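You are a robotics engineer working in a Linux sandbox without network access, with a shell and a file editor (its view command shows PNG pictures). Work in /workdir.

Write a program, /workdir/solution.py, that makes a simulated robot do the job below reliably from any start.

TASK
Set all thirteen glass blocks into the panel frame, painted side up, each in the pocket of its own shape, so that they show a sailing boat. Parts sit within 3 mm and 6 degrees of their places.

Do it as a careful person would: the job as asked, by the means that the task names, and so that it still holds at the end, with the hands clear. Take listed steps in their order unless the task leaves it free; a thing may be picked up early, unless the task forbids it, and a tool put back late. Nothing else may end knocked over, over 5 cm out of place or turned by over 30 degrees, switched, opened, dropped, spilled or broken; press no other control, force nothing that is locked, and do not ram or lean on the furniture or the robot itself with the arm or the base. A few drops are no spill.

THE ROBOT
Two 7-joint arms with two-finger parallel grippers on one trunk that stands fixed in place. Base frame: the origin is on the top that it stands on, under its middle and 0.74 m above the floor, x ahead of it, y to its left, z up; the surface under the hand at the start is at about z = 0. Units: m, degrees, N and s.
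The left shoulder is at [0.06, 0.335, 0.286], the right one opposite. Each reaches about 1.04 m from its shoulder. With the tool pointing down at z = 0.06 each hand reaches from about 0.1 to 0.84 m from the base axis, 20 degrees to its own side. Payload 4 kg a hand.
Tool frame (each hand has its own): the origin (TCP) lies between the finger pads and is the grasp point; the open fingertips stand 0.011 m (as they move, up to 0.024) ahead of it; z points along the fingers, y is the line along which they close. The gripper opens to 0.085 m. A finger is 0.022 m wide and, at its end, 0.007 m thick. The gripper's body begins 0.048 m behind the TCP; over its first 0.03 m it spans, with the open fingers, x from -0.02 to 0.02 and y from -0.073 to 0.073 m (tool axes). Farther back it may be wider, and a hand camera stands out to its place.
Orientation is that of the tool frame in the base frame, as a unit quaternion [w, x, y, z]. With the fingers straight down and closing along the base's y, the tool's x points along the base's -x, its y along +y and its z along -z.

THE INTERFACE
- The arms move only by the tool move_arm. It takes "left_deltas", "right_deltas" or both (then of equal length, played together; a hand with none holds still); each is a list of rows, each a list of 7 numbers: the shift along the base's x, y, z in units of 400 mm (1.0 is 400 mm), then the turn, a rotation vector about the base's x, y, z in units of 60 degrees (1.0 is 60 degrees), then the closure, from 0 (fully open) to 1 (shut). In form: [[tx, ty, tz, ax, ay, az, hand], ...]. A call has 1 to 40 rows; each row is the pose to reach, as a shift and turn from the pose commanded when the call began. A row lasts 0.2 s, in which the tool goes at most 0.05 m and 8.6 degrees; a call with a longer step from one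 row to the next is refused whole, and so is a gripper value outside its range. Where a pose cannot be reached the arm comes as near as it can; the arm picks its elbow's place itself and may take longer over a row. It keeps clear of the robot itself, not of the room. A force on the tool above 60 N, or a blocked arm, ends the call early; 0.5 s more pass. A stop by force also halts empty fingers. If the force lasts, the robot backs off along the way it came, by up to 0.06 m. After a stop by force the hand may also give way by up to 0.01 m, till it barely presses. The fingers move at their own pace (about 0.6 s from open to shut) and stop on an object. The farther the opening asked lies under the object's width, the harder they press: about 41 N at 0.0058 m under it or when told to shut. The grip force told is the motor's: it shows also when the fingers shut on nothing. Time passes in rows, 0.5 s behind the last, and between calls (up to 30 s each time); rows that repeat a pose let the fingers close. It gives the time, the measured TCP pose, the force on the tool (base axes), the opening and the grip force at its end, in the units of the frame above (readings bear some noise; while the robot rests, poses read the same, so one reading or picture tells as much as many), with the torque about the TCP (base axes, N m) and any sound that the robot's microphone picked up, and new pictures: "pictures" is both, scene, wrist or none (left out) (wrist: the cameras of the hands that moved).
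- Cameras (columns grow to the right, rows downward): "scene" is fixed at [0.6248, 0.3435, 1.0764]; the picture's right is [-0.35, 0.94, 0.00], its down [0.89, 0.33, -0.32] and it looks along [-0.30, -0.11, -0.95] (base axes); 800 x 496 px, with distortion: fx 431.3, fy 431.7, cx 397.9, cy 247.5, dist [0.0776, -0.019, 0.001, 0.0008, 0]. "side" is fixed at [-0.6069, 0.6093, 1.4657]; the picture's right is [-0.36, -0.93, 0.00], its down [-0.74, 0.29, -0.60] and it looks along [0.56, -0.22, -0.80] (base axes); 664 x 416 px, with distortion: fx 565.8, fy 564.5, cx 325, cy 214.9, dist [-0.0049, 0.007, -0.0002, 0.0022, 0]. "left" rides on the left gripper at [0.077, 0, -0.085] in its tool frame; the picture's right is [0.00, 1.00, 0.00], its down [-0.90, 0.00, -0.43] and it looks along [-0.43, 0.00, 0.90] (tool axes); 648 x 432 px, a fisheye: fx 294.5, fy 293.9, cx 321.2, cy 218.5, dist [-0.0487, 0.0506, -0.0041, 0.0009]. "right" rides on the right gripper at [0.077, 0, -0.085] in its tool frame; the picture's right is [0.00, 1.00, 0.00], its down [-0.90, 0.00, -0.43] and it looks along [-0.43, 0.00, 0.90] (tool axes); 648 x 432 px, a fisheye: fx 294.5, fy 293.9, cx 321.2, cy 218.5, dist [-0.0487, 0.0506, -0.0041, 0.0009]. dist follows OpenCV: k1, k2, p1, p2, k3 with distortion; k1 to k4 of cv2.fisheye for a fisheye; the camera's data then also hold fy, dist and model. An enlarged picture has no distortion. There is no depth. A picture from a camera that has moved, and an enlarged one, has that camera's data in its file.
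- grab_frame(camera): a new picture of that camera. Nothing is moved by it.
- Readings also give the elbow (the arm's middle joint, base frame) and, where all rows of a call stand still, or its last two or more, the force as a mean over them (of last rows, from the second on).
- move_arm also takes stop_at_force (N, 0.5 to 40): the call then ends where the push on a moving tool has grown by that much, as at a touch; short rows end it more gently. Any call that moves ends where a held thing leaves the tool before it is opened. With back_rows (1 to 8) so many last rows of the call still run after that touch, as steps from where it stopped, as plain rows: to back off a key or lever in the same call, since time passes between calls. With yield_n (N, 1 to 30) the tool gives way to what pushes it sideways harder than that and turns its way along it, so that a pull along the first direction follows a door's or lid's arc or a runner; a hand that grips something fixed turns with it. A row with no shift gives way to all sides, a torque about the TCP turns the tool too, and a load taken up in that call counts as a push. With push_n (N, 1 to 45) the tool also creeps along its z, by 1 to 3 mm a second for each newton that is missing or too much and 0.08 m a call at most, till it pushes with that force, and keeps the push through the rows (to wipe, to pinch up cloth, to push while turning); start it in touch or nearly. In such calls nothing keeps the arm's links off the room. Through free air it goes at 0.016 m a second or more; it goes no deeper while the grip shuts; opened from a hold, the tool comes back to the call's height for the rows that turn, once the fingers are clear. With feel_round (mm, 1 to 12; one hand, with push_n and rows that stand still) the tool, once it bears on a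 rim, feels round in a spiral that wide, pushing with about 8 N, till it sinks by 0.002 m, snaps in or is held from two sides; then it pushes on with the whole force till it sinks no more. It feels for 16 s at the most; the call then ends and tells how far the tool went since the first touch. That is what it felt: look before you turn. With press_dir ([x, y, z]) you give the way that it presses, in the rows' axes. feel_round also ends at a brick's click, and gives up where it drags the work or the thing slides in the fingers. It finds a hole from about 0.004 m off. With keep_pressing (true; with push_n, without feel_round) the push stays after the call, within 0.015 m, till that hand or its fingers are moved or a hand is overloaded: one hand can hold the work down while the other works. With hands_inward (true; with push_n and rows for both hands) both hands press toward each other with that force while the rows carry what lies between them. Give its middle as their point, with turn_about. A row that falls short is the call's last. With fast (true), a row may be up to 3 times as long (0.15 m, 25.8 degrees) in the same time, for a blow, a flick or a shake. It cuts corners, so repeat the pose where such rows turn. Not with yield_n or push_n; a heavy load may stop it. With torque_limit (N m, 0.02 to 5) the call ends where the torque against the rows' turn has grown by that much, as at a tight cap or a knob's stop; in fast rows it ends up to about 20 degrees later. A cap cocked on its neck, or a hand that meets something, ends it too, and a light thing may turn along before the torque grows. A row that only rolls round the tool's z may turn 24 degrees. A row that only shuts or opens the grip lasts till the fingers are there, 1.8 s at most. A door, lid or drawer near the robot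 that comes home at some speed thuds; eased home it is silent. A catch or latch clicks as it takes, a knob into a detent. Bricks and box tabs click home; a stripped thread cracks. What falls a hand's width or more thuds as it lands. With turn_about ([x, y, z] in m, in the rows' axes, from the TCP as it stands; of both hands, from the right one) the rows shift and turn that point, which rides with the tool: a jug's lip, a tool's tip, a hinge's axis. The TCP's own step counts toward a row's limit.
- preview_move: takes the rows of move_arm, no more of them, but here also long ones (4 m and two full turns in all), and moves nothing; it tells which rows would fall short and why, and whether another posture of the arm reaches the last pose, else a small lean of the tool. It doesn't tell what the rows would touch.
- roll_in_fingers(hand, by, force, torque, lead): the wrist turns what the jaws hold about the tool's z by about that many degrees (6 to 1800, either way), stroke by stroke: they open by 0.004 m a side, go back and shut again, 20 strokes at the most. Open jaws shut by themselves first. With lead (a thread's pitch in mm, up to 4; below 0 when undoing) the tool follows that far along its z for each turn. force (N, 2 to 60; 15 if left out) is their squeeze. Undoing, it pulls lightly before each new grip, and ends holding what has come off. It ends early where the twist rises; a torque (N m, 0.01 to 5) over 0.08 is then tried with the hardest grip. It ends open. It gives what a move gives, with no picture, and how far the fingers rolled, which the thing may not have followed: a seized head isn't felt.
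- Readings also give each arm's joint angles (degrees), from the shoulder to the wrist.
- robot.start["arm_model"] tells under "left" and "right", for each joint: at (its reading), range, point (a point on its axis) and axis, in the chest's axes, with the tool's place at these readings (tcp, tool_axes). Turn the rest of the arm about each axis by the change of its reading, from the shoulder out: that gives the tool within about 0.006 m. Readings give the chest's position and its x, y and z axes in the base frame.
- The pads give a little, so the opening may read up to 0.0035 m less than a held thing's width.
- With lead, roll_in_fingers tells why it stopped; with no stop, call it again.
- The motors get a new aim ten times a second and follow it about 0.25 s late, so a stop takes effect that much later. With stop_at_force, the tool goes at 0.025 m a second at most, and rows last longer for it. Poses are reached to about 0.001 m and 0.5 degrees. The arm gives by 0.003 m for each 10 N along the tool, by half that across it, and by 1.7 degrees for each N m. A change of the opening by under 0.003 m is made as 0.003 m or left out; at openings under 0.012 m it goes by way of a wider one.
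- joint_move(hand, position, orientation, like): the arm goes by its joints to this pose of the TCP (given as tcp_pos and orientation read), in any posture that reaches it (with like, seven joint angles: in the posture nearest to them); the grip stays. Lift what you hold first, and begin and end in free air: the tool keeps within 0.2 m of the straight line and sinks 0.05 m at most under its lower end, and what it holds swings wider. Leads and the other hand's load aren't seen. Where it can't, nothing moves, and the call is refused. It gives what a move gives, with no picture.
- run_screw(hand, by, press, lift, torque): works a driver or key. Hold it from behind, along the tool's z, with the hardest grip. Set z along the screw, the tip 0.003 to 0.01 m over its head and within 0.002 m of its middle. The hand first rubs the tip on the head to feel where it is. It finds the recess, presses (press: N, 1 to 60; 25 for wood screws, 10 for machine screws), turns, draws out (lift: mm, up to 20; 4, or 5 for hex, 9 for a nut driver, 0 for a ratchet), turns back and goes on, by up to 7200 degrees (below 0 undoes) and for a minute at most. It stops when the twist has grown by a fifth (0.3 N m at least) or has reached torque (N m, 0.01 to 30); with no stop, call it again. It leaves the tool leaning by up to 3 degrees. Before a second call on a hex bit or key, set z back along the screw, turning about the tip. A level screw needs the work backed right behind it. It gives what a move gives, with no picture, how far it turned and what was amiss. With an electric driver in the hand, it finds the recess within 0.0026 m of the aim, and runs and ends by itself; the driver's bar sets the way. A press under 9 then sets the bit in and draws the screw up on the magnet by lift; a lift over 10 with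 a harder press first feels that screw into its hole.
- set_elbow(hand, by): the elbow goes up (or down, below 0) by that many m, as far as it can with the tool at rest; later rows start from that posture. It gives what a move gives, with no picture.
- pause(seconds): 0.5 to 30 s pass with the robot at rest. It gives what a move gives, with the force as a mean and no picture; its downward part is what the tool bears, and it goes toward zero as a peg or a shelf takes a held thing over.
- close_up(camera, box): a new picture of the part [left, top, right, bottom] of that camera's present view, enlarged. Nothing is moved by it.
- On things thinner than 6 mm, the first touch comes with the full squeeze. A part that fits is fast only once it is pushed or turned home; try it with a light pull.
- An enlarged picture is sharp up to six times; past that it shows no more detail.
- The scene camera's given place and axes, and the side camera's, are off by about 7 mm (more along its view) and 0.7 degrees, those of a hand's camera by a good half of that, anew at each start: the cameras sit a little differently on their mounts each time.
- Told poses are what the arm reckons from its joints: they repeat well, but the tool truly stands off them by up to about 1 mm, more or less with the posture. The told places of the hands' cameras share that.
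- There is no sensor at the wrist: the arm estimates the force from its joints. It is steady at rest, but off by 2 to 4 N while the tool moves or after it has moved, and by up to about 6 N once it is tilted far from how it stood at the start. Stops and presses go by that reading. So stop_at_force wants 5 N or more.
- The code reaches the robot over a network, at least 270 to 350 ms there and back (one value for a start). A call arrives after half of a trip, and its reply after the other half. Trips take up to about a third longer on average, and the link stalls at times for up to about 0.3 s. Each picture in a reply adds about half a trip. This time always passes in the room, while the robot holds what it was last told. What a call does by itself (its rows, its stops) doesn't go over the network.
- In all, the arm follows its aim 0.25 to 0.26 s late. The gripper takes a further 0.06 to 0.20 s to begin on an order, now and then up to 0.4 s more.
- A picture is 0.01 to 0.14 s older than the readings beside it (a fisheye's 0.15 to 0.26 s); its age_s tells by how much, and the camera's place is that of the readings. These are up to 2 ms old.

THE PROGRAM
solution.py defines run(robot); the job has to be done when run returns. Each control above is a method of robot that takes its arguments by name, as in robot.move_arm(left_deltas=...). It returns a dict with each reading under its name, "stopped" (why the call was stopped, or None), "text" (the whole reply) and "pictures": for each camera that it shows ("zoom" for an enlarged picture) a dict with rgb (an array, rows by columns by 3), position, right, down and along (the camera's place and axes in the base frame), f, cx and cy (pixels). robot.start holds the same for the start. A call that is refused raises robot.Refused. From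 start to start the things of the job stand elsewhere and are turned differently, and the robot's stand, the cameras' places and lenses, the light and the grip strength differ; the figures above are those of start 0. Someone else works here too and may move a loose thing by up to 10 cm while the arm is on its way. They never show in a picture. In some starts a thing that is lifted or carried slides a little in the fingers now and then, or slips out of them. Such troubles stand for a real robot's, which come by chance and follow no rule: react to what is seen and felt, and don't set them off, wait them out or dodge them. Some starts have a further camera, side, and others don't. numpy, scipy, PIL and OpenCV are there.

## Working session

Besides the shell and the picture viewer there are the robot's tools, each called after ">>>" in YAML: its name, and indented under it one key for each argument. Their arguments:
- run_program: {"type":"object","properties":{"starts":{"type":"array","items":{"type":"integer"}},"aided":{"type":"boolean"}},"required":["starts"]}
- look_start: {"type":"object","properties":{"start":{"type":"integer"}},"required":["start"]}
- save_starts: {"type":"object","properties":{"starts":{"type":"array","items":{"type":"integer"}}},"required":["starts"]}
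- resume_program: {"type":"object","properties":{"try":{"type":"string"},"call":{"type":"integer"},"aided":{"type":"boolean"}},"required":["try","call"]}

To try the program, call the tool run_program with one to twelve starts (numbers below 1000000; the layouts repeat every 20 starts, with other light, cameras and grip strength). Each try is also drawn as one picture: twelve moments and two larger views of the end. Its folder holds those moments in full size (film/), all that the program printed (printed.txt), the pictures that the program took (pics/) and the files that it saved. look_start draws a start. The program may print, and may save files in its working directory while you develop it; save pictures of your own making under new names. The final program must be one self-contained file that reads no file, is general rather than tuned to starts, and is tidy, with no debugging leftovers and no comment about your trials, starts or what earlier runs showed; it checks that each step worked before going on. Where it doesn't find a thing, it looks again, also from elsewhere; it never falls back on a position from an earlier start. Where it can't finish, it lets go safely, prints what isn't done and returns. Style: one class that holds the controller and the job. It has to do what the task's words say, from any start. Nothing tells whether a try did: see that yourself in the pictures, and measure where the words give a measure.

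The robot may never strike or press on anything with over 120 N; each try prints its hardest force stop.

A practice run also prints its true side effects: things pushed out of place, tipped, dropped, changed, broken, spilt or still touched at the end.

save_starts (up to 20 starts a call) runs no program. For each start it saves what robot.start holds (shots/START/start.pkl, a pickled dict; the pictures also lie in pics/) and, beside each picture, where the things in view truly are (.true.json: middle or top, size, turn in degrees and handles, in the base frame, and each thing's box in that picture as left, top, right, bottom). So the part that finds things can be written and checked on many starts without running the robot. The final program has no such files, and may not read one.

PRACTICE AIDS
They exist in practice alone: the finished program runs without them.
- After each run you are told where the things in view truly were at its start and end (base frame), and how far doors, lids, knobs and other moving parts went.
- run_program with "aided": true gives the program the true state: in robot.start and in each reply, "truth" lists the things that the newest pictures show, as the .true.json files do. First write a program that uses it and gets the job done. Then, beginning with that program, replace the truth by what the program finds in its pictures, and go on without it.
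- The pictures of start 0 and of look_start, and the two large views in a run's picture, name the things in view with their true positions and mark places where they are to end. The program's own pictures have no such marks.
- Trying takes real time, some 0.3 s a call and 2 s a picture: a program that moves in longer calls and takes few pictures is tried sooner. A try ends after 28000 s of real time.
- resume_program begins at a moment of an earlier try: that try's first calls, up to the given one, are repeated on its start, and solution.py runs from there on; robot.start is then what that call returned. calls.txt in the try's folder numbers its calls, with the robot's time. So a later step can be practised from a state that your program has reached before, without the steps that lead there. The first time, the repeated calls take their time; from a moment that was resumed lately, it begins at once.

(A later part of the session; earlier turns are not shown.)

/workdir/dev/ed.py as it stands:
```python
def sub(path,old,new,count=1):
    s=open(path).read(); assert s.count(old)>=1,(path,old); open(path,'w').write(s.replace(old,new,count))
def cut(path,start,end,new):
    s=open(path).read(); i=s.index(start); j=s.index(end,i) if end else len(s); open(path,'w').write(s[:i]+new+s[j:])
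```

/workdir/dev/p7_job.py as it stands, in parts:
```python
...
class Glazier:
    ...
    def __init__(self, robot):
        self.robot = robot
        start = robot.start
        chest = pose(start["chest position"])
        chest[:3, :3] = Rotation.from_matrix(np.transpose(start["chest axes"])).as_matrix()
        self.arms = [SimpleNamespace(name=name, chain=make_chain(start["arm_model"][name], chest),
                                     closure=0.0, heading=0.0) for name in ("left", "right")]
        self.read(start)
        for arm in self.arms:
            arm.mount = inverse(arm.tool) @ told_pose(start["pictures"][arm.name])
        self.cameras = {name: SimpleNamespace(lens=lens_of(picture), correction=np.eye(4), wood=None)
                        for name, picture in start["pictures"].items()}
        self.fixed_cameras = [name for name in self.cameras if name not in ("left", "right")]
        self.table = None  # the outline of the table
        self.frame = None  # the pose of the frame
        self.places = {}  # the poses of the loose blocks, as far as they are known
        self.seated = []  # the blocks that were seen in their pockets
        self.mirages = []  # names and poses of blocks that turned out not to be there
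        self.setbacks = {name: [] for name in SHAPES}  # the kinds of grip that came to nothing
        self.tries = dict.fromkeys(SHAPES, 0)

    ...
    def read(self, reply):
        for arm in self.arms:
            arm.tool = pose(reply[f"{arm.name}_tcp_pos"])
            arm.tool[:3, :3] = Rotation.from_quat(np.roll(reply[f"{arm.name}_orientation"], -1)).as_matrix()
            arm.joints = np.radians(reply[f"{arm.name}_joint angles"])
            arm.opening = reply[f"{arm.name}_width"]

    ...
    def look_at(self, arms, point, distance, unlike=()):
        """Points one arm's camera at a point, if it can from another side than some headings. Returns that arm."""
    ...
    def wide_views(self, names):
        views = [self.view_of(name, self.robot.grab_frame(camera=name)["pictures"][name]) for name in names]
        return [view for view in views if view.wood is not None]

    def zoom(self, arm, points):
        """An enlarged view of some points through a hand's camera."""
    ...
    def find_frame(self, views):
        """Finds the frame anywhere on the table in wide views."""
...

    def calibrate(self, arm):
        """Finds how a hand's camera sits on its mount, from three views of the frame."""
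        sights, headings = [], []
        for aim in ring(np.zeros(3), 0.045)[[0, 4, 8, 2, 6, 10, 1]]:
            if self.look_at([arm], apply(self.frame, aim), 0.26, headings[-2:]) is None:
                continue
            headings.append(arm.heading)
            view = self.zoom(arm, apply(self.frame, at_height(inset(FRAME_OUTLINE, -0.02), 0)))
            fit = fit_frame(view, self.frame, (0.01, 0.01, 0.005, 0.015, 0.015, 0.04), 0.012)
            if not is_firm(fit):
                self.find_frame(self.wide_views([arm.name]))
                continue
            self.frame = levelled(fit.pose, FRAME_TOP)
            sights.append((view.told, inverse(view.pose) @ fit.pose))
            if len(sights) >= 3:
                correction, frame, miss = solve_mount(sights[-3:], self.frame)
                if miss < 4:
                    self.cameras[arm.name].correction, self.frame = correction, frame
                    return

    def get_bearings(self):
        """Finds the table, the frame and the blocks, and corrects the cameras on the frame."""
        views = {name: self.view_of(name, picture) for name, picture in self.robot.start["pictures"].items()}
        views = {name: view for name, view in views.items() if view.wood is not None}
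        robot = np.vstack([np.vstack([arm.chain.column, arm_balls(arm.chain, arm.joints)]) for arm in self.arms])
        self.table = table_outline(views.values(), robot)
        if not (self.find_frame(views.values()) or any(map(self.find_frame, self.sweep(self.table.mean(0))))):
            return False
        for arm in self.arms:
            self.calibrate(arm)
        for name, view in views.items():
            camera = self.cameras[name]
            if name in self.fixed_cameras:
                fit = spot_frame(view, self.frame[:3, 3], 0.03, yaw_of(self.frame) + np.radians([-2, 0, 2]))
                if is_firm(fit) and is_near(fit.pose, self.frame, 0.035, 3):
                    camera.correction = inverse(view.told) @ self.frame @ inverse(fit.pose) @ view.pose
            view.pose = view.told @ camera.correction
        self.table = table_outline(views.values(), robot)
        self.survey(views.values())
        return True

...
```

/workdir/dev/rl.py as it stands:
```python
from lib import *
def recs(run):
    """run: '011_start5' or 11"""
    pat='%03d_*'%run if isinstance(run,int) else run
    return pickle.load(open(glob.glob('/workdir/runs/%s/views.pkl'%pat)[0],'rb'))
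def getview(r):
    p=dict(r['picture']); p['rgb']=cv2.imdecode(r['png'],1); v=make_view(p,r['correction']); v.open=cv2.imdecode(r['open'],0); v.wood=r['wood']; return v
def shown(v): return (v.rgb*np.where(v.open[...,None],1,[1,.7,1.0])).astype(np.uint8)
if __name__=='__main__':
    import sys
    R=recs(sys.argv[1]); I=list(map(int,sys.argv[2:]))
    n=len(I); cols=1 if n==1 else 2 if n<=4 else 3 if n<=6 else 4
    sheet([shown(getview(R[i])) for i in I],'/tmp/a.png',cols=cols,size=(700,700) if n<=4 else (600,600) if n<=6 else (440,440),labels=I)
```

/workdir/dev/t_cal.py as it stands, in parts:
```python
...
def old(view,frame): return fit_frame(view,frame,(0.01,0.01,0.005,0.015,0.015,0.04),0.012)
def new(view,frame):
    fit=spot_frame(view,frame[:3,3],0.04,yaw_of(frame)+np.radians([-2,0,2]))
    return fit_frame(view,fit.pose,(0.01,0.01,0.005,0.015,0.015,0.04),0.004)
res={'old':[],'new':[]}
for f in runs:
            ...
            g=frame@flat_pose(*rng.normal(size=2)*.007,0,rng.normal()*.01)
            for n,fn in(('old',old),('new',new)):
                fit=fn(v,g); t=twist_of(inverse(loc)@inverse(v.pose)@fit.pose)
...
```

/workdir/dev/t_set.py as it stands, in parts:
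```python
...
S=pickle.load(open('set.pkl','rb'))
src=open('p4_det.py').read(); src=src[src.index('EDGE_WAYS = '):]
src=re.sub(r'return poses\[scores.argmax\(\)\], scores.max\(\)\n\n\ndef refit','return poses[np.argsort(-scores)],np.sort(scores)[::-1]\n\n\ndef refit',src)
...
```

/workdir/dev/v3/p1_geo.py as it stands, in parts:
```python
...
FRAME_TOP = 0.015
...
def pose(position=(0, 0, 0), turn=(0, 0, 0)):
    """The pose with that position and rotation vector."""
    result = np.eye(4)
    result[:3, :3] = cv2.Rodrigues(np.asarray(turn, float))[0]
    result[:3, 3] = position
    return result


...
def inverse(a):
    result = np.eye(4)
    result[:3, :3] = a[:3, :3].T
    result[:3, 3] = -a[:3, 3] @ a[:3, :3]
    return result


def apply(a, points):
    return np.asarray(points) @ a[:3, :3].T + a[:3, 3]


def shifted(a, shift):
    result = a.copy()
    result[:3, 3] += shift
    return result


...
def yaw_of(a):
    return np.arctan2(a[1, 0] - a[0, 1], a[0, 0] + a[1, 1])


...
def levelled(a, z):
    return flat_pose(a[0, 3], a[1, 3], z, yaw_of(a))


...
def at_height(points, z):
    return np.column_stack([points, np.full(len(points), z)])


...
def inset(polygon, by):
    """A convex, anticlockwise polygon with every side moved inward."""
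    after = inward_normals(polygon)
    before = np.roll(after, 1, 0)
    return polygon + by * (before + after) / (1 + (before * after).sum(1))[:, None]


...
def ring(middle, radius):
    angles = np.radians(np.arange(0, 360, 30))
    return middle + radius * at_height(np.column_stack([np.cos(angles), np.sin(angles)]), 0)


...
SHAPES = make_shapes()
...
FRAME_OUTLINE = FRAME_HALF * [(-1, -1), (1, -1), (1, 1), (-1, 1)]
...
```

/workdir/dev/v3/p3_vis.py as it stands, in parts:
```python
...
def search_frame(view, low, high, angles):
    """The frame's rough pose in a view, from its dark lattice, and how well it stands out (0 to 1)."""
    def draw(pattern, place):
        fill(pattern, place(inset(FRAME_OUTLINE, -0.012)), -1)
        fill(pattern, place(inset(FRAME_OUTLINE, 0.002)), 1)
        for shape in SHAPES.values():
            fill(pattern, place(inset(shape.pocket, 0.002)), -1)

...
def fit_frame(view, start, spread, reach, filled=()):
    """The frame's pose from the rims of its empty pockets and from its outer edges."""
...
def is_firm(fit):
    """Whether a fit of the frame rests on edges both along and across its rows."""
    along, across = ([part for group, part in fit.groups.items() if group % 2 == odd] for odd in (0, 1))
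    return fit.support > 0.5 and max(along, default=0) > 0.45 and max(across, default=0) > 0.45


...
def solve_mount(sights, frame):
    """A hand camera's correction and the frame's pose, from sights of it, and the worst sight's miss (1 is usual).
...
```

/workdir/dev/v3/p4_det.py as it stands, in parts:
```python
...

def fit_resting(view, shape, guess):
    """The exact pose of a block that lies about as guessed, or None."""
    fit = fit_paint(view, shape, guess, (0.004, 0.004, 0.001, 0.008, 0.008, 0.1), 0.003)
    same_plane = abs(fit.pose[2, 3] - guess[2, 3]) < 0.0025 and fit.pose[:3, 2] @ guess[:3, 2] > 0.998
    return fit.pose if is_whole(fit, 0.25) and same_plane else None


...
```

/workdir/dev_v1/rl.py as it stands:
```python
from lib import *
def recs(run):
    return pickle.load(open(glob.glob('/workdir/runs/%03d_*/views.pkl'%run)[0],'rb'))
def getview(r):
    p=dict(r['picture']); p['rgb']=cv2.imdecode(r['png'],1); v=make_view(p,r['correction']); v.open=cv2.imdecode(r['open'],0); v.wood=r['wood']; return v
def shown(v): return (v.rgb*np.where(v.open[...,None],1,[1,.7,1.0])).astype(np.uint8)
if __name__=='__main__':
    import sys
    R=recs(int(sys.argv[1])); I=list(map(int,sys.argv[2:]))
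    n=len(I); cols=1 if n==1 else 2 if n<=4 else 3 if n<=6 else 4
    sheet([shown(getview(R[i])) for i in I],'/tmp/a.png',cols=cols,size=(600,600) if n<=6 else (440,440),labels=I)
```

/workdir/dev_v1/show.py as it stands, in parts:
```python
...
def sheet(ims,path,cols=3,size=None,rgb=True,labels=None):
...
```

```bash
cd /workdir/dev; cat > t.py <<'EOF'
from rl import *
ims=[];lab=[]
for run,c in [('012_start30',5),('012_start30',15),('013_start39',16),('018_start100',28),('012_start32',15),('013_start38',17)]:
    r=[r for r in recs(run) if r['call']==c and not r['wide']][0]; v=getview(r); fr=r['frame']
    lo,hi=fr[:2,3]-.2,fr[:2,3]+.2
    s,g=search_frame(v,lo,hi,yaw_of(fr)+np.radians([-2,0,2]))
    f=fit_frame(v,fr,(0.01,0.01,0.005,0.015,0.015,0.04),0.012)
    print(run,s,g[:2,3],fr[:2,3],f.pose[:3,3],f.support,v.wood)
    im=shown(v).copy()
    for sh in SHAPES.values(): draw(im,v,sh.pocket,g)
    ims.append(im); lab.append(run)
sheet(ims,'/tmp/a.png',cols=3,size=(500,500),labels=lab)
EOF
python3 t.py
```

```text
012_start30 0.4465596079826355 [0.43  0.271] [0.426 0.271] [0.42  0.277 0.008] 0.951165371809101 [4.99  0.443 0.067]
012_start30 0.5089471340179443 [0.431 0.271] [0.427 0.275] [0.425 0.281 0.012] 0.94258872651357 [4.998 0.448 0.068]
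013_start39 0.4127274751663208 [0.438 0.191] [0.43  0.207] [0.432 0.2   0.011] 0.9507278835386338 [5.017 0.365 0.066]
018_start100 0.2769230604171753 [0.424 0.166] [0.408 0.174] [0.42  0.18  0.004] 0.9747807017543859 [4.995 0.332 0.071]
012_start32 0.3801625370979309 [0.383 0.285] [0.379 0.285] [0.377 0.299 0.006] 0.94258872651357 [5.03  0.521 0.076]
013_start38 0.489301860332489 [0.317 0.142] [0.309 0.138] [0.308 0.141 0.013] 0.9546460176991151 [4.966 0.51  0.075]
```

View /tmp/a.png

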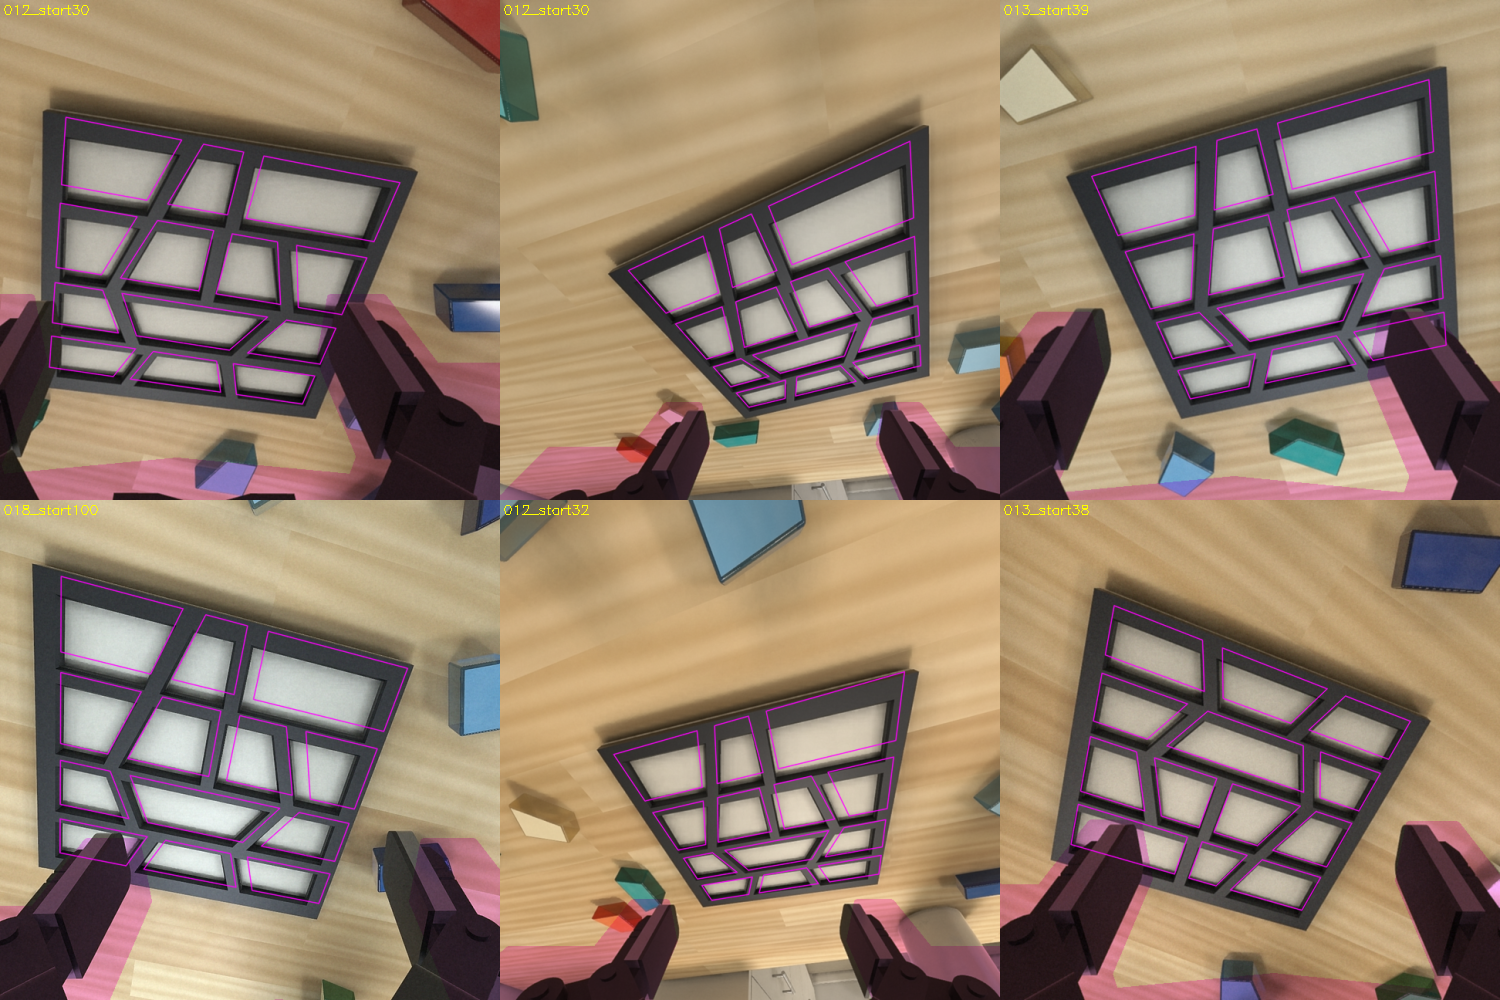

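```bash
cd /workdir/dev; python3 - <<'EOF'
from ed import *
sub('p4_det.py','def fit_resting(','''def fit_frame_widely(view, guess):
    """The best fit of the empty frame in a close view whose camera may be well off its told place."""
    spread, fits = (0.01, 0.01, 0.005, 0.015, 0.015, 0.04), []
    for shift in sorted(itertools.product((0, -0.014, 0.014), repeat=3), key=np.linalg.norm):
        rough = fit_frame(view, shifted(guess, shift), spread, 0.012)
        fits.append(fit_frame(view, rough.pose, spread, 0.004))
        if fits[-1].support > 0.9:
            break
    return max(fits, key=lambda fit: fit.support * fit.count)


def fit_resting(''')
s=open('t_cal.py').read()
a=s.index('def new('); b=s.index("res={")
s=s[:a]+'def new(view,frame): return fit_frame_widely(view,frame)\n'+s[b:]
s=s.replace("for n,fn in(('old',old),('new',new)):","for n,fn in(('new',new),):").replace("res={'old':[],'new':[]}","res={'new':[]}; T0=time.time()")+"print(time.time()-T0)\n"
open('t_cal.py','w').write(s)
EOF
(OMP_NUM_THREADS=1 python3 t_cal.py 0 & OMP_NUM_THREADS=1 python3 t_cal.py 1; wait)
```

```text
016_start45/vi 13 ref support 0.817910447761194
016_start45/vi 15 ref support 0.8489795918367347
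new 176 bad 0 bad&firm 0 supports of bad [] good p1/p10 [0.841 0.901] p90 err [0.001 0.001]
65.40300726890564
012_start29/vi 14 ref support 0.8089887640449438
013_start38/vi 8 ref support 0.8391038696537678
018_start105/v 7 ref support 0.8362919132149902
new 180 bad 0 bad&firm 0 supports of bad [] good p1/p10 [0.831 0.886] p90 err [0.002 0.005]
103.65525984764099
```

```bash
cd /workdir/dev; python3 - <<'EOF'
from ed import *
cut('p7_job.py','    def calibrate(','    def get_bearings(','''    def calibrate(self, arm):
        """Finds how a hand's camera sits on its mount, from three views of the frame that agree. Tells if it did."""
        sights, headings = [], []
        for aim in ring(np.zeros(3), 0.045)[[0, 4, 8, 2, 6, 10, 1, 5, 9]]:
            if self.look_at([arm], apply(self.frame, aim), 0.26, headings[-2:]) is None:
                continue
            headings.append(arm.heading)
            view = self.zoom(arm, apply(self.frame, at_height(inset(FRAME_OUTLINE, -0.025), 0)))
            fit = fit_frame_widely(view, self.frame)
            if not (is_firm(fit) and fit.support > 0.65):
                self.find_frame(self.wide_views([arm.name]))
                continue
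            self.frame, sight = levelled(fit.pose, FRAME_TOP), (view.told, inverse(view.pose) @ fit.pose)
            for pair in itertools.combinations(reversed(sights), 2):
                correction, frame, miss = solve_mount([sight, *pair], self.frame)
                if miss < 4:
                    self.cameras[arm.name].correction, self.frame = correction, frame
                    return True
            sights.append(sight)
        return False

''')
sub('p7_job.py','''        for arm in self.arms:
            self.calibrate(arm)
''','''        self.workers = [arm for arm in self.arms if self.calibrate(arm)]
        if not self.workers:
            return False
''')
sub('p7_job.py','''        self.table = None  # the outline''','''        self.workers = self.arms  # those whose cameras can be trusted
        self.table = None  # the outline''')
EOF
grep -n "self.arms" p7_job.py; grep -n -E "stand_back|travel|look_at|search" ../runs/018_start100/trace.txt | awk '$2>=440 || $1 ~ /:4[4-9][0-9]/' | cut -c1-200 | head -60
```

```text
19:        self.arms = [SimpleNamespace(name=name, chain=make_chain(start["arm_model"][name], chest),
22:        for arm in self.arms:
27:        self.workers = self.arms  # those whose cameras can be trusted
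39:        for arm in self.arms:
46:        return self.arms[arm is self.arms[0]]
165:        for arm in self.arms:
172:            hide_balls(view, np.vstack([TRUNK_BALLS, *(arm.chain.column for arm in self.arms)]))
194:        reach = np.min([np.linalg.norm(points - arm.chain.shoulder[:2], axis=1) for arm in self.arms], 0)
201:            arm = self.look_at(self.arms, np.r_[point, 0], 0.33)
249:        robot = np.vstack([np.vstack([arm.chain.column, arm_balls(arm.chain, arm.joints)]) for arm in self.arms])
253:        self.workers = [arm for arm in self.arms if self.calibrate(arm)]
322:        while place is None and len(views) < 3 and (arm := self.look_at(self.arms, guess[:3, 3], 0.26, headings)):
406:                           for arm in self.arms if grips and ways)
411:                 for arm in self.arms if grips]
420:        for arm in self.arms if grips else ():
620:        arm = self.look_at(self.arms, self.frame[:3, 3], 0.24)
643:        for arm in self.arms:
861:170  459.7     = stand_back right -> True 
863:171  462.6   = travel left -> True 
905:183  483.3     = stand_back right -> True 
908:185  489.6   = travel left -> True 
947:197  510.4     = stand_back right -> True 
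949:198  513.1   = travel left -> True 
989:210  533.1     = stand_back right -> True 
991:211  537.9   = travel left -> True 
1029:223  558.0     = stand_back right -> True 
1032:225  563.6   = travel left -> True 
1074:239  589.5     = stand_back left -> True 
1077:241  595.4   = travel right -> True 
1085:242  595.4       look_at [left, right] [0.146, 0.212, 0.022] 0.2600 []
1086:242  595.4           = stand_back left -> True 
1088:243  598.5         = travel right -> True 
1089:243  598.5       = look_at -> right 
1096:244  598.5       look_at [left, right] [0.146, 0.212, 0.022] 0.2600 [2.0944]
1097:244  598.5           = stand_back left -> True 
1101:247  613.8         = travel right -> True 
1102:247  613.8       = look_at -> right 
1111:248  613.8       look_at [left, right] [0.146, 0.212, 0.022] 0.2600 [2.0944, 0.5236]
1112:248  613.8           = stand_back left -> True 
1116:251  624.0         = travel right -> True 
1117:251  624.0       = look_at -> right 
1133:252  624.0     = stand_back left -> True 
1135:253  643.5   = travel right -> True 
1266:295  696.6           look_at [left, right] [0.15, 0.208, 0.022] 0.2600 []
1267:295  696.6               = stand_back left -> True 
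1269:296  698.8             = travel right -> True 
1271:297  700.8           = look_at -> right 
1278:298  700.8           look_at [left, right] [0.15, 0.208, 0.022] 0.2600 [2.6180]
1279:298  700.8               = stand_back left -> True 
1283:301  716.9             = travel right -> True 
1284:301  716.9           = look_at -> right 
1290:302  716.9           look_at [left, right] [0.15, 0.208, 0.022] 0.2600 [2.6180, 1.0472]
1291:302  716.9               = stand_back left -> True 
1295:305  729.1             = travel right -> True 
1296:305  729.1           = look_at -> right 
1310:306  729.1 search green
1313:308  729.1 = search -> True 
1316:308  729.1     = stand_back left -> True 
1319:310  753.0   = travel right -> True 
1326:311  753.0       look_at [left, right] [0.274, 0.084, 0.022] 0.2600 []
1331:315  761.3           = stand_back right -> True 
1334:317  765.7         = travel left -> True 
1336:318  767.7       = look_at -> left 
1344:319  767.7       look_at [left, right] [0.274, 0.084, 0.022] 0.2600 [3.1416]
1345:319  767.7           = stand_back right -> True 
1347:320  773.4         = travel left -> True 
1348:320  773.4       = look_at -> left 
1362:323  780.4     = stand_back left -> True 
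1367:327  787.7   = travel right -> True 
1389:333  794.1     = stand_back left -> True 
1391:334  796.9   = travel right -> True 
1399:335  796.9       look_at [left, right] [0.278, 0.069, 0.022] 0.2600 []
1400:335  796.9           = stand_back left -> True 
1402:336  800.4         = travel right -> True 
1404:337  802.3       = look_at -> right 
1414:338  802.3       look_at [left, right] [0.278, 0.069, 0.022] 0.2600 [2.0944]
1415:338  802.3           = stand_back left -> True 
```

```bash
cd /workdir/dev; cat p5_kin.py; sed -n 1,259p p6_plan.py
```

```text
# ----------------------------------------------------------------------------- the robot's shape

FULL_OPENING = 0.085
# Balls (x, y, z, radius) that enclose the trunk, in the base frame.
TRUNK_BALLS = np.array(
    [(0, 0, 0.02, 0.056), (0, 0, 0.065, 0.036), (-0.075, 0, 0.097, 0.04)]
    + [(x, y, 0.097, 0.014) for x in np.arange(0.062, -0.05, -0.016) for y in (-0.015, 0.015)]
    + [(0.02 - 0.31 * z, 0, z, 0.03) for z in np.arange(0.13, 0.85, 0.04)])
HEAD_BALL = (-0.17, 0, 0.93, 0.13)
# Balls that enclose the shut hand in the tool frame, and the share of the opening that each moves along y.
HAND_BALLS = np.array(
    [(0, 0, z, 0.041, 0) for z in (-0.26, -0.22, -0.18, -0.145, -0.118)]
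    + [(0.08, 0, -0.098, 0.022, 0), (0, 0, -0.085, 0.032, 0), (0, 0, -0.05, 0.028, 0)]
    + [(x, side * y, z, radius, side * share) for x, y, z, radius, share in (
        (0.052, 0.026, -0.155, 0.028, 0), (-0.04, 0.018, -0.1, 0.028, 0), (0, 0.05, -0.078, 0.021, 0),
        (0, 0.034, -0.05, 0.019, 0.22), (0, 0.016, -0.024, 0.018, 0.47), (0, 0.006, 0.004, 0.014, 0.5))
       for side in (-1, 1)])
# Balls along the arm: the joint whose point starts the link, the fraction of the way, the radius.
ARM_BALLS = ([(1, part, 0.054) for part in (0.25, 0.42, 0.59, 0.76)] + [(3, 0, 0.064)]
             + [(3, part, 0.048) for part in (0.3, 0.5, 0.7)] + [(3, 1, 0.052)])
UPPER_ARM, FOREARM, HAND, FINGERS = slice(0, 5), slice(5, 9), slice(9, None), -2
BALL_RADII = np.r_[[ball[2] for ball in ARM_BALLS], HAND_BALLS[:, 3]]
POINTING_DOWN = pose(turn=(0, np.pi, 0))


def closure_for(opening):
    return float(np.clip(1 - opening / FULL_OPENING, 0, 1))


def tip_length(opening):
    """How far the fingertips stand ahead of the TCP."""
    return np.interp(opening, (0.015, 0.029, 0.045, 0.06, 0.073, 0.085),
                     (0.024, 0.0235, 0.0217, 0.019, 0.0157, 0.011))


def hand_bodies(opening):
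    """The corners of convex bodies that cover the gripper, in the tool frame."""
    tip, half = tip_length(opening), opening / 2
    finger = [(half - 0.001, tip), (half + 0.014, tip), (half + 0.014, tip - 0.04), (half - 0.001, tip - 0.04)]
    link = [(half - 0.002, tip - 0.036), (half + 0.032, tip - 0.036), (0.066, -0.09), (0.005, -0.075)]
    palm = [(0, -0.046), (0.04, -0.05), (0.04, -0.08), (0, -0.08)]
    return [np.array([(x, side * y, z) for y, z in section for x in (-width, width)])
            for section, width in ((finger, 0.0115), (link, 0.02), (palm, 0.022)) for side in (-1, 1)]


def make_chain(model, chest):
    """An arm's joints in the base frame, with all of them at zero (the arm then stands straight up)."""
    points, axes = apply(chest, model["point"]), np.array(model["axis"]) @ chest[:3, :3].T
    tool = pose(model["tcp"])
    tool[:3, :3] = Rotation.from_matrix(np.array(model["tool_axes"]).T).as_matrix()
    tool = chest @ tool
    for joint, angle in enumerate(np.radians(model["at"])):
        axes[joint] /= np.linalg.norm(axes[joint])
        back = pose(points[joint]) @ pose(turn=-angle * axes[joint]) @ pose(-points[joint])
        points, tool = np.vstack([points[:joint], apply(back, points[joint:])]), back @ tool
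        axes[joint:] = axes[joint:] @ back[:3, :3].T
    cross = np.cross(np.eye(3)[None], axes[:, None])
    column = [(*points[0, :2], z, 0.05) for z in np.arange(0.02, points[1, 2] - 0.03, 0.04)]
    limits = np.radians(model["range"])
    limits[3, 0] = np.radians(8)  # a straight elbow cannot be steered
    return SimpleNamespace(
        points=points, axes=axes, tool=tool, cross=cross, square=cross @ cross, limits=limits,
        signs=np.sign(axes.sum(1)), shoulder=np.r_[points[0, :2], points[1, 2]],
        column=np.array(column + [(*points[0, :2], points[1, 2], 0.064)]))


def forward(chain, joints):
    """Joint points, joint axes and tool poses for an array of postures."""
    turn, point = np.eye(3), np.broadcast_to(chain.points[0], joints.shape[:-1] + (3,))
    steps = np.diff(np.vstack([chain.points, chain.tool[:3, 3]]), axis=0)
    sines, cosines = np.sin(joints)[..., None, None], np.cos(joints)[..., None, None]
    points, axes = [], []
    for joint in range(7):
        turn = turn @ (np.eye(3) + sines[..., joint, :, :] * chain.cross[joint]
                       + (1 - cosines[..., joint, :, :]) * chain.square[joint])
        points.append(point)
        axes.append(turn @ chain.axes[joint])
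        point = point + turn @ steps[joint]
    tools = np.zeros(joints.shape[:-1] + (4, 4))
    tools[..., :3, :3], tools[..., :3, 3], tools[..., 3, 3] = turn @ chain.tool[:3, :3], point, 1
    return np.stack(points, -2), np.stack(axes, -2), tools


def step_towards(chain, joints, targets):
    """The least change of joints towards tool poses, as the arm makes it, and how far off they were."""
    points, axes, tools = forward(chain, joints)
    miss = np.concatenate([targets[:, :3, 3] - tools[:, :3, 3],
                           np.cross(tools[:, :3, :3], targets[:, :3, :3], axis=1).sum(2) / 2], 1)
    slopes = np.concatenate([np.cross(axes, tools[:, None, :3, 3] - points), axes], 2)
    step = slopes @ np.linalg.solve(slopes.swapaxes(1, 2) @ slopes + 1e-5 * np.eye(6), miss[..., None])
    return joints + np.clip(step[..., 0], -0.6, 0.6), np.linalg.norm(miss, axis=1)


def solve_postures(chain, tools, swivels):
    """Postures for tool poses, with the elbow swung from its highest place: the poses' numbers and the joints."""
    index, swivel, side = (grid.ravel() for grid in np.meshgrid(np.arange(len(tools)), swivels, (1, -1)))
    tools = np.asarray(tools)[index]
    upper, fore = np.diff(chain.points[1::2, 2])
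    line = tools[:, :3, 3] - (chain.tool[2, 3] - chain.points[5, 2]) * tools[:, :3, 2] - chain.shoulder
    span = np.linalg.norm(line, axis=1)[:, None]
    along = line / span
    level = np.cross((0, 0, 1), along)
    level /= np.linalg.norm(level, axis=1)[:, None]
    cosine = np.clip((upper ** 2 + span ** 2 - fore ** 2) / (2 * upper * span), -1, 0.999)
    arm = cosine * along + np.sqrt(1 - cosine ** 2) * (
        np.cos(swivel)[:, None] * np.cross(along, level) + np.sin(swivel)[:, None] * level)
    first = np.column_stack([np.arctan2(side * arm[:, 1], side * arm[:, 0]), side * np.arccos(arm[:, 2])])
    shoulder = Rotation.from_euler("ZY", first)
    x, y, z = shoulder.inv().apply(line - upper * arm).T
    second = np.column_stack([np.arctan2(y, x), np.arctan2(np.hypot(x, y), z)])
    wrist = (shoulder * Rotation.from_euler("ZY", second)).inv().as_matrix() @ tools[:, :3, :3] @ chain.tool[:3, :3].T
    third = np.column_stack([np.arctan2(wrist[:, 1, 2], wrist[:, 0, 2]), np.arccos(np.clip(wrist[:, 2, 2], -1, 1)),
                             np.arctan2(wrist[:, 2, 1], -wrist[:, 2, 0])])
    bent_back = np.abs(third[:, 0]) > 2.2
    third[bent_back] = wrap(third[bent_back] * (1, -1, 1) + (np.pi, 0, np.pi))
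    joints = np.hstack([first, second, third]) * chain.signs
    for _ in range(4):
        joints, miss = step_towards(chain, joints, tools)
    joints = wrap(joints)
    keep = (miss < 1e-3) & (np.abs(joints[:, 2]) < 2.0)
    return index[keep], joints[keep]


def follow(chain, joints, paths):
    """The postures in which the arm runs through paths of tool poses, and whether it can."""
    postures, able = [], np.ones(len(joints), bool)
    for targets in np.swapaxes(paths, 0, 1):
        before = joints
        for _ in range(3):
            joints, miss = step_towards(chain, joints, targets)
        able &= (miss < 0.005) & (np.abs(joints - before).max(1) < 0.7)
        postures.append(joints)
    return np.stack(postures, 1), able


def ball_centres(chain, joints, opening=FULL_OPENING):
    points, _, tools = forward(chain, joints)
    arm = [points[..., joint, :] * (1 - part) + points[..., joint + 2, :] * part for joint, part, _ in ARM_BALLS]
    hand = HAND_BALLS[:, :3] + HAND_BALLS[:, 4:] * (0, opening, 0)
    hand = hand @ tools[..., :3, :3].swapaxes(-1, -2) + tools[..., None, :3, 3]
    return np.concatenate([np.stack(arm, -2), hand], -2).astype(np.float32)


def arm_balls(chain, joints):
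    """The balls of an arm's moving links in one or several postures."""
    centres = ball_centres(chain, joints)
    return np.concatenate([centres, np.broadcast_to(BALL_RADII[:, None], centres.shape[:-1] + (1,))], -1).reshape(-1, 4)


def ball_gap(centres, radii, others):
    """The least gap between each set of balls and some other balls."""
    others = others.astype(np.float32)
    square = (centres ** 2).sum(-1)[..., None] - 2 * centres @ others[:, :3].T + (others[:, :3] ** 2).sum(1)
    return ((np.sqrt(np.maximum(square, 0)) - others[:, 3]).min(-1) - radii).min(-1)


def hide_balls(view, balls):
    local = apply(inverse(view.pose), balls[:, :3])
    distance = np.linalg.norm(local, axis=1)
    for centre, radius, far, ahead in zip(to_pixels(view.lens, local), balls[:, 3], distance, local[:, 2]):
        if ahead > 0.3 * far and np.abs(centre).max() < 4000:
            size = 1.1 * view.lens.focus[0] * radius / (far if view.lens.fisheye else ahead)
            cv2.circle(view.open, (int(centre[0]), int(centre[1])), int(min(size, 2000)) + 2, 0, -1)


def table_outline(views, balls):
    """The convex outline of the wooden top and of some balls. Beyond it there may be walls or furniture."""
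    low, high, step = np.array([-0.5, -1.1]), np.array([1.3, 1.3]), 0.006
    votes = 0
    for view in views:
        top = top_view(view, low, high, 0, step)
        colours = cv2.blur(tones(top.log) - view.wood, (3, 3))
        wood = (np.abs(colours[..., 1]) < 0.13) & (np.abs(colours[..., 2]) < 0.05) & (colours[..., 0] > -0.6)
        fineness = view.lens.focus[0] * view.pose[2, 3] / ((top.grid - view.pose[:3, 3]) ** 2).sum(-1)
        votes = votes + np.where(wood, 1, -1) * top.seen * fineness * (fineness > 110)
    wood = cv2.morphologyEx((votes > 0).astype(np.uint8), cv2.MORPH_OPEN, np.ones((9, 9), np.uint8))
    for ball in balls:
        cv2.circle(wood, np.round((ball[:2] - low) / step).astype(int).tolist(), round(ball[3] / step), 1, -1)
    return low + cv2.approxPolyDP(cv2.convexHull(cv2.findNonZero(wood)), 1.0, True)[:, 0] * step

# ----------------------------------------------------------------------------- planning

HOVER = 0.08  # how far above a grip the hand waits and looks
CARRY_HEIGHT = BLOCK_HEIGHT + 0.044  # of a carried block's top
RIM = FRAME_TOP - POCKET_FLOOR + 0.003  # a block this far above its seat is clear of the pocket
GRIP_GAP, RELEASE_GAP = 0.014, 0.005  # openings over a block's width
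SQUEEZED = 0.013  # the opening asked for while a block is held
DEEPEST_FALL = 0.0042  # a block is let go at most this far above its pocket's floor
LEAST_GAP, EASY_GAP = 0.008, 0.04
# Heights that the arm's balls keep above. At a block, the hand's true corners are checked as well.
TRAVEL_FLOOR, GRIP_FLOOR = 0.07, -0.012
PITCHES = range(-16, 57, 8)  # degrees; beyond these the camera sees a held block too flatly
STEEPEST_LEAN = np.radians(62)  # of the hand, where it grips or lets go
# The tilts in which a block may be set down on the way: flat, so that it falls flat, standing, upside down.
REST_TILTS = np.radians([0, 40, 90, 180])
REST_COSTS = (2, 3.5, 7, 11)  # on the scale of the other costs
SWIVELS = np.radians([0, -18, 18, -38, 38])
JOINT_WEIGHTS = np.array([1, 1, 1, 1, 0.6, 0.6, 0.25])
# Joints 2 to 6 of postures that keep an arm close to its own foot.
FOLDS = np.radians([(-10, 0, 120, 0, 70), (0, 0, 85, 0, 95), (-20, 0, 60, 0, 95), (-15, 0, 30, 0, 20)])


def clearance(chain, joints, room, floor=0.0, opening=FULL_OPENING):
    """How far an arm keeps from the room, from itself and (0.1 m a radian) from its joints' ends."""
    centres = ball_centres(chain, joints, opening)
    normals = inward_normals(room.outline)
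    inside = centres[..., :2] @ normals.T - (normals * room.outline).sum(1) - BALL_RADII[:, None]
    inside[..., UPPER_ARM, normals[:, 0] > 0.3] += 0.1  # the elbow may lean over the table's near edge
    folded = np.linalg.norm(centres[..., HAND, None, :] - centres[..., None, UPPER_ARM, :], axis=-1)
    return np.min([
        ball_gap(centres, BALL_RADII, room.balls),
        ball_gap(centres[..., FOREARM.start:, :], BALL_RADII[FOREARM.start:], chain.column),
        inside.min((-1, -2)),
        (folded - BALL_RADII[HAND, None] - BALL_RADII[UPPER_ARM]).min((-1, -2)),
        (centres[..., 2] - BALL_RADII)[..., :FINGERS].min(-1) - floor,
        0.1 * np.minimum(joints - chain.limits[:, 0], chain.limits[:, 1] - joints).min(-1)], 0)


def effort(joints, others):
    return np.linalg.norm((joints - others) * JOINT_WEIGHTS, axis=-1)


def tightness(gap):
    return np.where(gap > LEAST_GAP, np.maximum(EASY_GAP - gap, 0) ** 2 / (0.02 * np.maximum(gap, LEAST_GAP)), np.inf)


def posture_cost(joints, now):
    """Prefers an elbow that stands high, in a posture near the present one."""
    return 0.15 * effort(joints, now) + 0.25 * joints[:, 2] ** 2 + 0.1 * joints[:, 4] ** 2


def between(corners, steps):
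    """Evenly spaced postures along the lines through each set of corner postures."""
    parts = np.arange(steps)[:, None] / steps
    lines = corners[..., :-1, None, :] * (1 - parts) + corners[..., 1:, None, :] * parts
    return np.concatenate([lines.reshape(*corners.shape[:-2], -1, 7), corners[..., -1:, :]], -2)


def find_way(chain, start, goal, room):
    """The corner postures of a free way from one posture to another, or None."""
    ends = clearance(chain, np.array([start, goal]), room, TRAVEL_FLOOR)
    needed = np.interp(np.linspace(0, 1, 43), (0, 0.2, 0.8, 1), np.minimum((ends[0], 1, 1, ends[1]), 0.03)) - 0.006
    random = np.random.default_rng(0)
    for count, spread in ((1, 0), (40, 0.05), (80, 0.2), (150, 0.45), (300, 0.8)):
        ways = start + np.linspace(0, 1, 4)[:, None] * (goal - start) + np.zeros((count, 1, 1))
        if spread:
            vias = start + np.sort(random.random((count, 2, 1)), 1) * (goal - start)
            fold = FOLDS[random.integers(len(FOLDS), size=(count, 1))]
            vias[..., 1:6] += random.random((count, 1, 1)) * min(1, 8 * spread) * (fold - vias[..., 1:6])
            ways[:, 1:3] = vias + spread * random.normal(size=(count, 2, 7)) * (1, 0.5, 1, 0.5, 1, 0.5, 1)
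        free = (clearance(chain, between(ways, 14), room, TRAVEL_FLOOR) > needed).all(1)
        if free.any():
            best = ways[free][effort(ways[free, 1:], ways[free, :-1]).sum(1).argmin()]
            return best if spread else best[::3]
    return None


def hand_points(width, opening):
    """The hand's lowest corners in the tool frame, holding a block and opened around it."""
    corners = ((0.011, 0.001, 0), (0.011, 0.007, 0), (0.0075, 0.0135, 0.0065), (0.011, 0.007, 0.012),
               (0.018, 0.03, 0.036))
    fingers = [(x * half, side * (gap / 2 + y), tip_length(width) - back) for half, y, back in corners
               for gap in (width, opening) for side in (-1, 1) for x in (-1, 0, 1)]
    body = [(x, side * y, z) for side in (-1, 1) for x, y, z in (
        (0.02, 0.056, -0.04), (-0.02, 0.056, -0.04), (0, 0.068, -0.066),
        (0.095, 0.015, -0.083), (-0.06, 0.03, -0.083))]
    return np.array(fingers + body)


def headroom(tools, points, bodies, margin):
    """How far points that ride with tool poses stay above the table and above the footprints of bodies on it."""
    points = points @ tools[..., :3, :3].swapaxes(-1, -2) + tools[..., None, :3, 3]
    floor = np.zeros(points.shape[:-1])
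    for polygon, top in bodies:
        floor = np.maximum(floor, (depth_inside(polygon, points) > -margin) * top)
    return (points[..., 2] - floor).min(-1)


def has_room(place, grip, spare, bodies, margin):
    """Whether the hand, opened by some spare width, can stand at a block without touching anything."""
    tool = place @ grip.pose
    return (tilt_of(tool @ POINTING_DOWN) < STEEPEST_LEAN
            and headroom(tool, hand_points(grip.width, grip.width + spare), bodies, margin) > 0.001)


def fall_for(shape, tool, bodies):
    """How far above a tool pose in a pocket a block has to be let go, for the fingers to touch nothing."""
    return 0.001 - min(0, headroom(tool, hand_points(shape.width, shape.width + RELEASE_GAP), bodies, 0.001))


def upright_holds(shape, skews):
    """Holds from above a block's paint: on its parallel sides, or askew, so that it turns into the fingers.

    A hold's `top` lies where the hand's axis meets the block, with y along the line on which the fingers close.
    """
    short = min(shape.body[:2], shape.body[2:], key=lambda side: np.ptp(side[:, 0]))
    middle = np.array([short[:, 0].mean() / 2, 0])
    holds = []
    for skew in np.radians(skews):
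        x, y = turned(outline(shape.body - middle, 0.001, 0)[0], -skew).T
        holds.append(SimpleNamespace(
            top=flat_pose(*middle, 0, skew), span=2 * np.abs(y[np.abs(x) < 0.014]).max(), cost=3 * abs(skew)))
    return holds


def tumbled_holds(shape, source):
    """Holds from above a block in any attitude: on its parallel sides, or on its top and bottom."""
    middle, holds = BLOCK_MIDDLE[:3, 3], []
    distances = ((shape.corners - middle) @ shape.normals.T).max(0)
    for across, span in zip(np.eye(3)[1:], (shape.width, BLOCK_HEIGHT)):
        up = source[2, :3] * (1 - across)
        if np.linalg.norm(up) > np.cos(STEEPEST_LEAN):
            up /= np.linalg.norm(up)
            top = pose(middle + up / (shape.normals @ up / distances).max())
            top[:3, :3] = np.column_stack([np.cross(across, up), across, up])
            holds.append(SimpleNamespace(top=top, span=span, cost=0.2))
    return holds


def grips_of(shape, holds, pitches, rolls=(0,)):
    """Kinds of grip on a block, each in several depths. A grip has the tool's pose in the block's frame."""
    kinds = []
    for (number, hold), flip, pitch, roll in itertools.product(
            enumerate(holds), (0, np.pi), np.radians(pitches), np.radians(rolls)):
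        lean = (pose(turn=(0, 0, flip)) @ pose(turn=(roll, pitch, 0)) @ POINTING_DOWN
                @ pose((0, 0, -tip_length(min(hold.span, shape.width)))))
        width = hold.span + BLOCK_HEIGHT * abs(roll) / 2
        cost = hold.cost + max(2.5 * pitch, -4 * pitch) + 8 * abs(roll)
        kinds.append([
            SimpleNamespace(pose=hold.top @ pose((0, 0, -depth)) @ lean, width=width, spare=spare,
                            kind=(number, flip, pitch, roll),
                            cost=cost + 60 * (0.012 - depth) + 80 * (GRIP_GAP - spare))
            for depth in (0.012, 0.009, 0.0075, 0.0055) for spare in (GRIP_GAP, 0.007)
            if depth > 0.003 + hold.span * abs(roll) / 2 and width + spare < FULL_OPENING])
    return kinds


def rests_of(shape, tilt):
    """The poses over the table's origin in which a block is tilted so far about one of its lower edges."""
    rests = [pose(turn=tilt * np.cross((0, 0, 1), normal)) for normal in shape.normals[:4 if 0 < tilt < np.pi else 1]]
    return [raised(rest, -lowest(rest, shape.corners)) for rest in rests]


def route(source, way):
    """The poses of a block that is carried from above one pose to above the goal of a way."""
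    bottom = max(CARRY_HEIGHT - BLOCK_HEIGHT, lowest(source, way.corners) + 0.025)
    line, change = way.goal[:2, 3] - source[:2, 3], way.goal @ inverse(source)
    aside = way.bulge * line[::-1] * (1, -1) / max(np.linalg.norm(line), 0.1)
    turn = way.turn + wrap(yaw_of(change) - way.turn)
    lean = turn_of(pose(turn=(0, 0, -turn)) @ change)
    poses = []
    for part in np.linspace(0, 1, 19):
        arch = part * (1 - part)
        place = pose(turn=(0, 0, (part - way.lag * arch) * turn)) @ pose(turn=min(1, 3 * part) * lean) @ source
        place[:2, 3] = source[:2, 3] + (part + way.lag * arch) * line + 4 * arch * aside
        poses.append(raised(place, bottom - lowest(place, way.corners)))
    return poses


def ways_to(shape, source, goals, winding=False):
    """Ways to turn a block towards each goal: on a straight line, or also on bent ones."""
    ways = []
    for goal in goals:
        short = yaw_of(goal @ inverse(source))
        for turn in (short, short - 2 * np.pi * np.sign(short)):
            for bulge, lag in itertools.product((0, -0.1, 0.1), (0, -1, 1)) if winding else [(0, 0)]:
                if abs(turn) < 5.3:
                    ways.append(SimpleNamespace(goal=goal, turn=turn, bulge=bulge, lag=lag, corners=shape.corners,
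                                                relay=False, cost=0.08 * abs(turn) + 2 * abs(bulge) + 0.1 * abs(lag)))
    return ways


def backed(tools, height):
    """Tool poses drawn back to a height: up past a pocket's rim and then along their lean, never across the fingers."""
    shift = (0, 0, height) - 1.1 * max(height - RIM, 0) * tools[..., :3, 2] * (1, 1, 0)
    across, level = tools[..., :3, 1], tools[..., :3, 1] * (1, 1, 0)
    result = tools.copy()
    result[..., :3, 3] += shift - level * ((shift * across).sum(-1) / np.maximum((level ** 2).sum(-1), 0.2))[..., None]
    return result


def stations(source, way, grips):
    """The tool's poses for each grip pose: gripping, hovering, lifting, carrying, lowering and leaving."""
    lift = CARRY_HEIGHT - SEATED_TOP
    stops = ([(source, 0), (source, HOVER), (source, RIM)]
             + [(raised(each, -lift), lift) for each in route(source, way)]
             + [(way.goal, RIM), (way.goal, 0), (way.goal, HOVER)])
    return np.stack([backed(place @ grips, height) for place, height in stops], -3)


def best_carry(arm, room, source, grips, ways):
    """The cheapest grip, posture and way in which an arm can carry a block, or None."""
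    opening = max(grip.width + grip.spare for grip in grips)
    index, joints = solve_postures(arm.chain, [source @ grip.pose for grip in grips], SWIVELS)
    cost = np.array([grips[i].cost for i in index]) + posture_cost(joints, arm.joints)
    at_source = cost + tightness(clearance(arm.chain, joints, room, GRIP_FLOOR, opening))
    starts = [i for i in np.argsort(at_source)[:40] if np.isfinite(at_source[i])]
    if not starts:
        return None
    way, start = np.array(list(itertools.product(range(len(ways)), starts))).T
    held = np.array([grips[i].pose for i in index[starts]])
    postures, able = follow(arm.chain, joints[start], np.concatenate([stations(source, each, held) for each in ways]))
    able &= ((postures > arm.chain.limits[:, 0]) & (postures < arm.chain.limits[:, 1])).all((1, 2))
    if not able.any():
        return None
    start, way, postures = start[able], way[able], postures[able]
    gap = clearance(arm.chain, postures, room, GRIP_FLOOR, opening).min(1)
    cost = cost[start] + tightness(gap) + [ways[i].cost for i in way] + 0.25 * postures[:, -2, 2] ** 2
    best = cost.argmin()
    if np.isinf(cost[best]):
        return None
    return SimpleNamespace(arm=arm, source=source, grip=grips[index[start[best]]], way=ways[way[best]],
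                           postures=postures[best], gap=gap[best], cost=cost[best])


def cheapest_of(plans):
    return min(filter(None, plans), key=lambda plan: plan.cost, default=None)


def rows_through(start, poses, closure):
    """Rows for move_arm that lead through poses, as shifts and turns from a start."""
    rows, last = [], np.zeros(3)
    for target in poses:
        turn = turn_of(target @ inverse(start))
        other = turn * (1 - 2 * np.pi / max(np.linalg.norm(turn), 1e-6))
        last = min(turn, other, key=lambda each: np.linalg.norm(each - last))
        rows.append([*((target[:3, 3] - start[:3, 3]) / 0.4).tolist(), *(last / np.radians(60)).tolist(), closure])
    return rows


def in_steps(start, poses):
    """Fills in a line of poses, so that each step fits into one row."""
    steps = []
    for before, after in zip([start, *poses], poses):
        shift, turn = after[:3, 3] - before[:3, 3], turn_of(inverse(before) @ after)
        count = 1 + int(max(np.linalg.norm(shift) / 0.03, np.linalg.norm(turn) / np.radians(7.5)))
        steps += [shifted(before @ pose(turn=turn * part), shift * part) for part in np.arange(1, count + 1) / count]
    return steps
```

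```bash
cd /workdir/dev; python3 - <<'EOF'
import re
s=open('p7_job.py').read()
s=s.replace("self.look_at(self.arms,","self.look_at(self.workers,")
s=s.replace("for arm in self.arms if grips","for arm in self.workers if grips")
open('p7_job.py','w').write(s)
EOF
awk '$1>=385 && $1<=480' ../runs/018_start100/trace.txt | grep -E "stand_back|travel|look_at|search|joint_move|REFUSED|look_for" | grep -v "= look_at" | sed -E 's/ w 0\.[0-9]+ F \[[^]]*\] g [0-9.]+//; s/ +/ /g' | cut -c1-170 | awk '/-> False|REFUSED/{for(i=3;i>0;i--) if(b[i]!="") print b[i]; delete b; print; next}{b[3]=b[2];b[2]=b[1];b[1]=$0}' | head -60
```

```text
442 1087.0 joint_move left [-0.1045, -0.2108, 0.2125] q [95.3, 41.3, -23.1, 66.9, 15.6, 74.9, -147.4] dq 2.6 dx 6 
442 1087.0 = travel left -> True 
444 1087.0 look_at [left, right] [-0.4, -0.244, 0.0] 0.3300
444 1087.0 = travel right -> False 
444 1087.0 = travel right -> False 
444 1087.0 = travel right -> False 
444 1087.0 = travel right -> False 
444 1087.0 = stand_back right -> True 
444 1087.0 REFUSED joint_move it found no way there; nothing moved {'hand': 'left', 'position': [-0.2667262312932048, -0.24317290350895615, 0.1776725831578406], 'like': [
444 1087.0 = travel left -> False 
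452 1104.8 = stand_back left -> True 
453 1110.9 joint_move right [0.3431, 0.1106, 0.1797] q [58.1, 35.2, 1.6, 81.2, -0.9, 63.7, -146.5] dq 1.6 dx 3 
453 1110.9 = travel right -> True 
454 1110.9 = look_for -> False (14.2s)
454 1110.9 look_for green <421.5 332.1 15.0 y-133.7 t0.0>
454 1110.9 look_at [left, right] [0.421, 0.332, 0.015] 0.2600 []
454 1110.9 = stand_back right -> False 
454 1110.9 = travel left -> False 
454 1110.9 = stand_back right -> False 
454 1110.9 = travel left -> False 
454 1110.9 = stand_back right -> False 
454 1110.9 = travel left -> False 
454 1110.9 = stand_back right -> False 
454 1110.9 = travel left -> False 
456 1134.9 joint_move right [0.4202, 0.3291, 0.1694] q [61.0, 59.2, -1.3, 36.7, 1.6, 69.6, -2.1] dq 1.3 dx 2 
456 1134.9 = travel right -> True 
457 1134.9 look_at [left, right] [0.421, 0.332, 0.015] 0.2600 [4.1888]
457 1134.9 = stand_back right -> False 
457 1134.9 = travel left -> False 
457 1134.9 = stand_back right -> False 
457 1134.9 = travel left -> False 
457 1134.9 = stand_back right -> False 
457 1134.9 = travel left -> False 
464 1156.2 = stand_back right -> True 
465 1162.2 joint_move left [0.4514, 0.3154, 0.1647] q [2.4, 21.3, 0.8, 109.0, -0.6, 49.8, 28.9] dq 0.8 dx 1 
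465 1162.2 = travel left -> True 
466 1162.2 = look_for -> False (15.0s)
```

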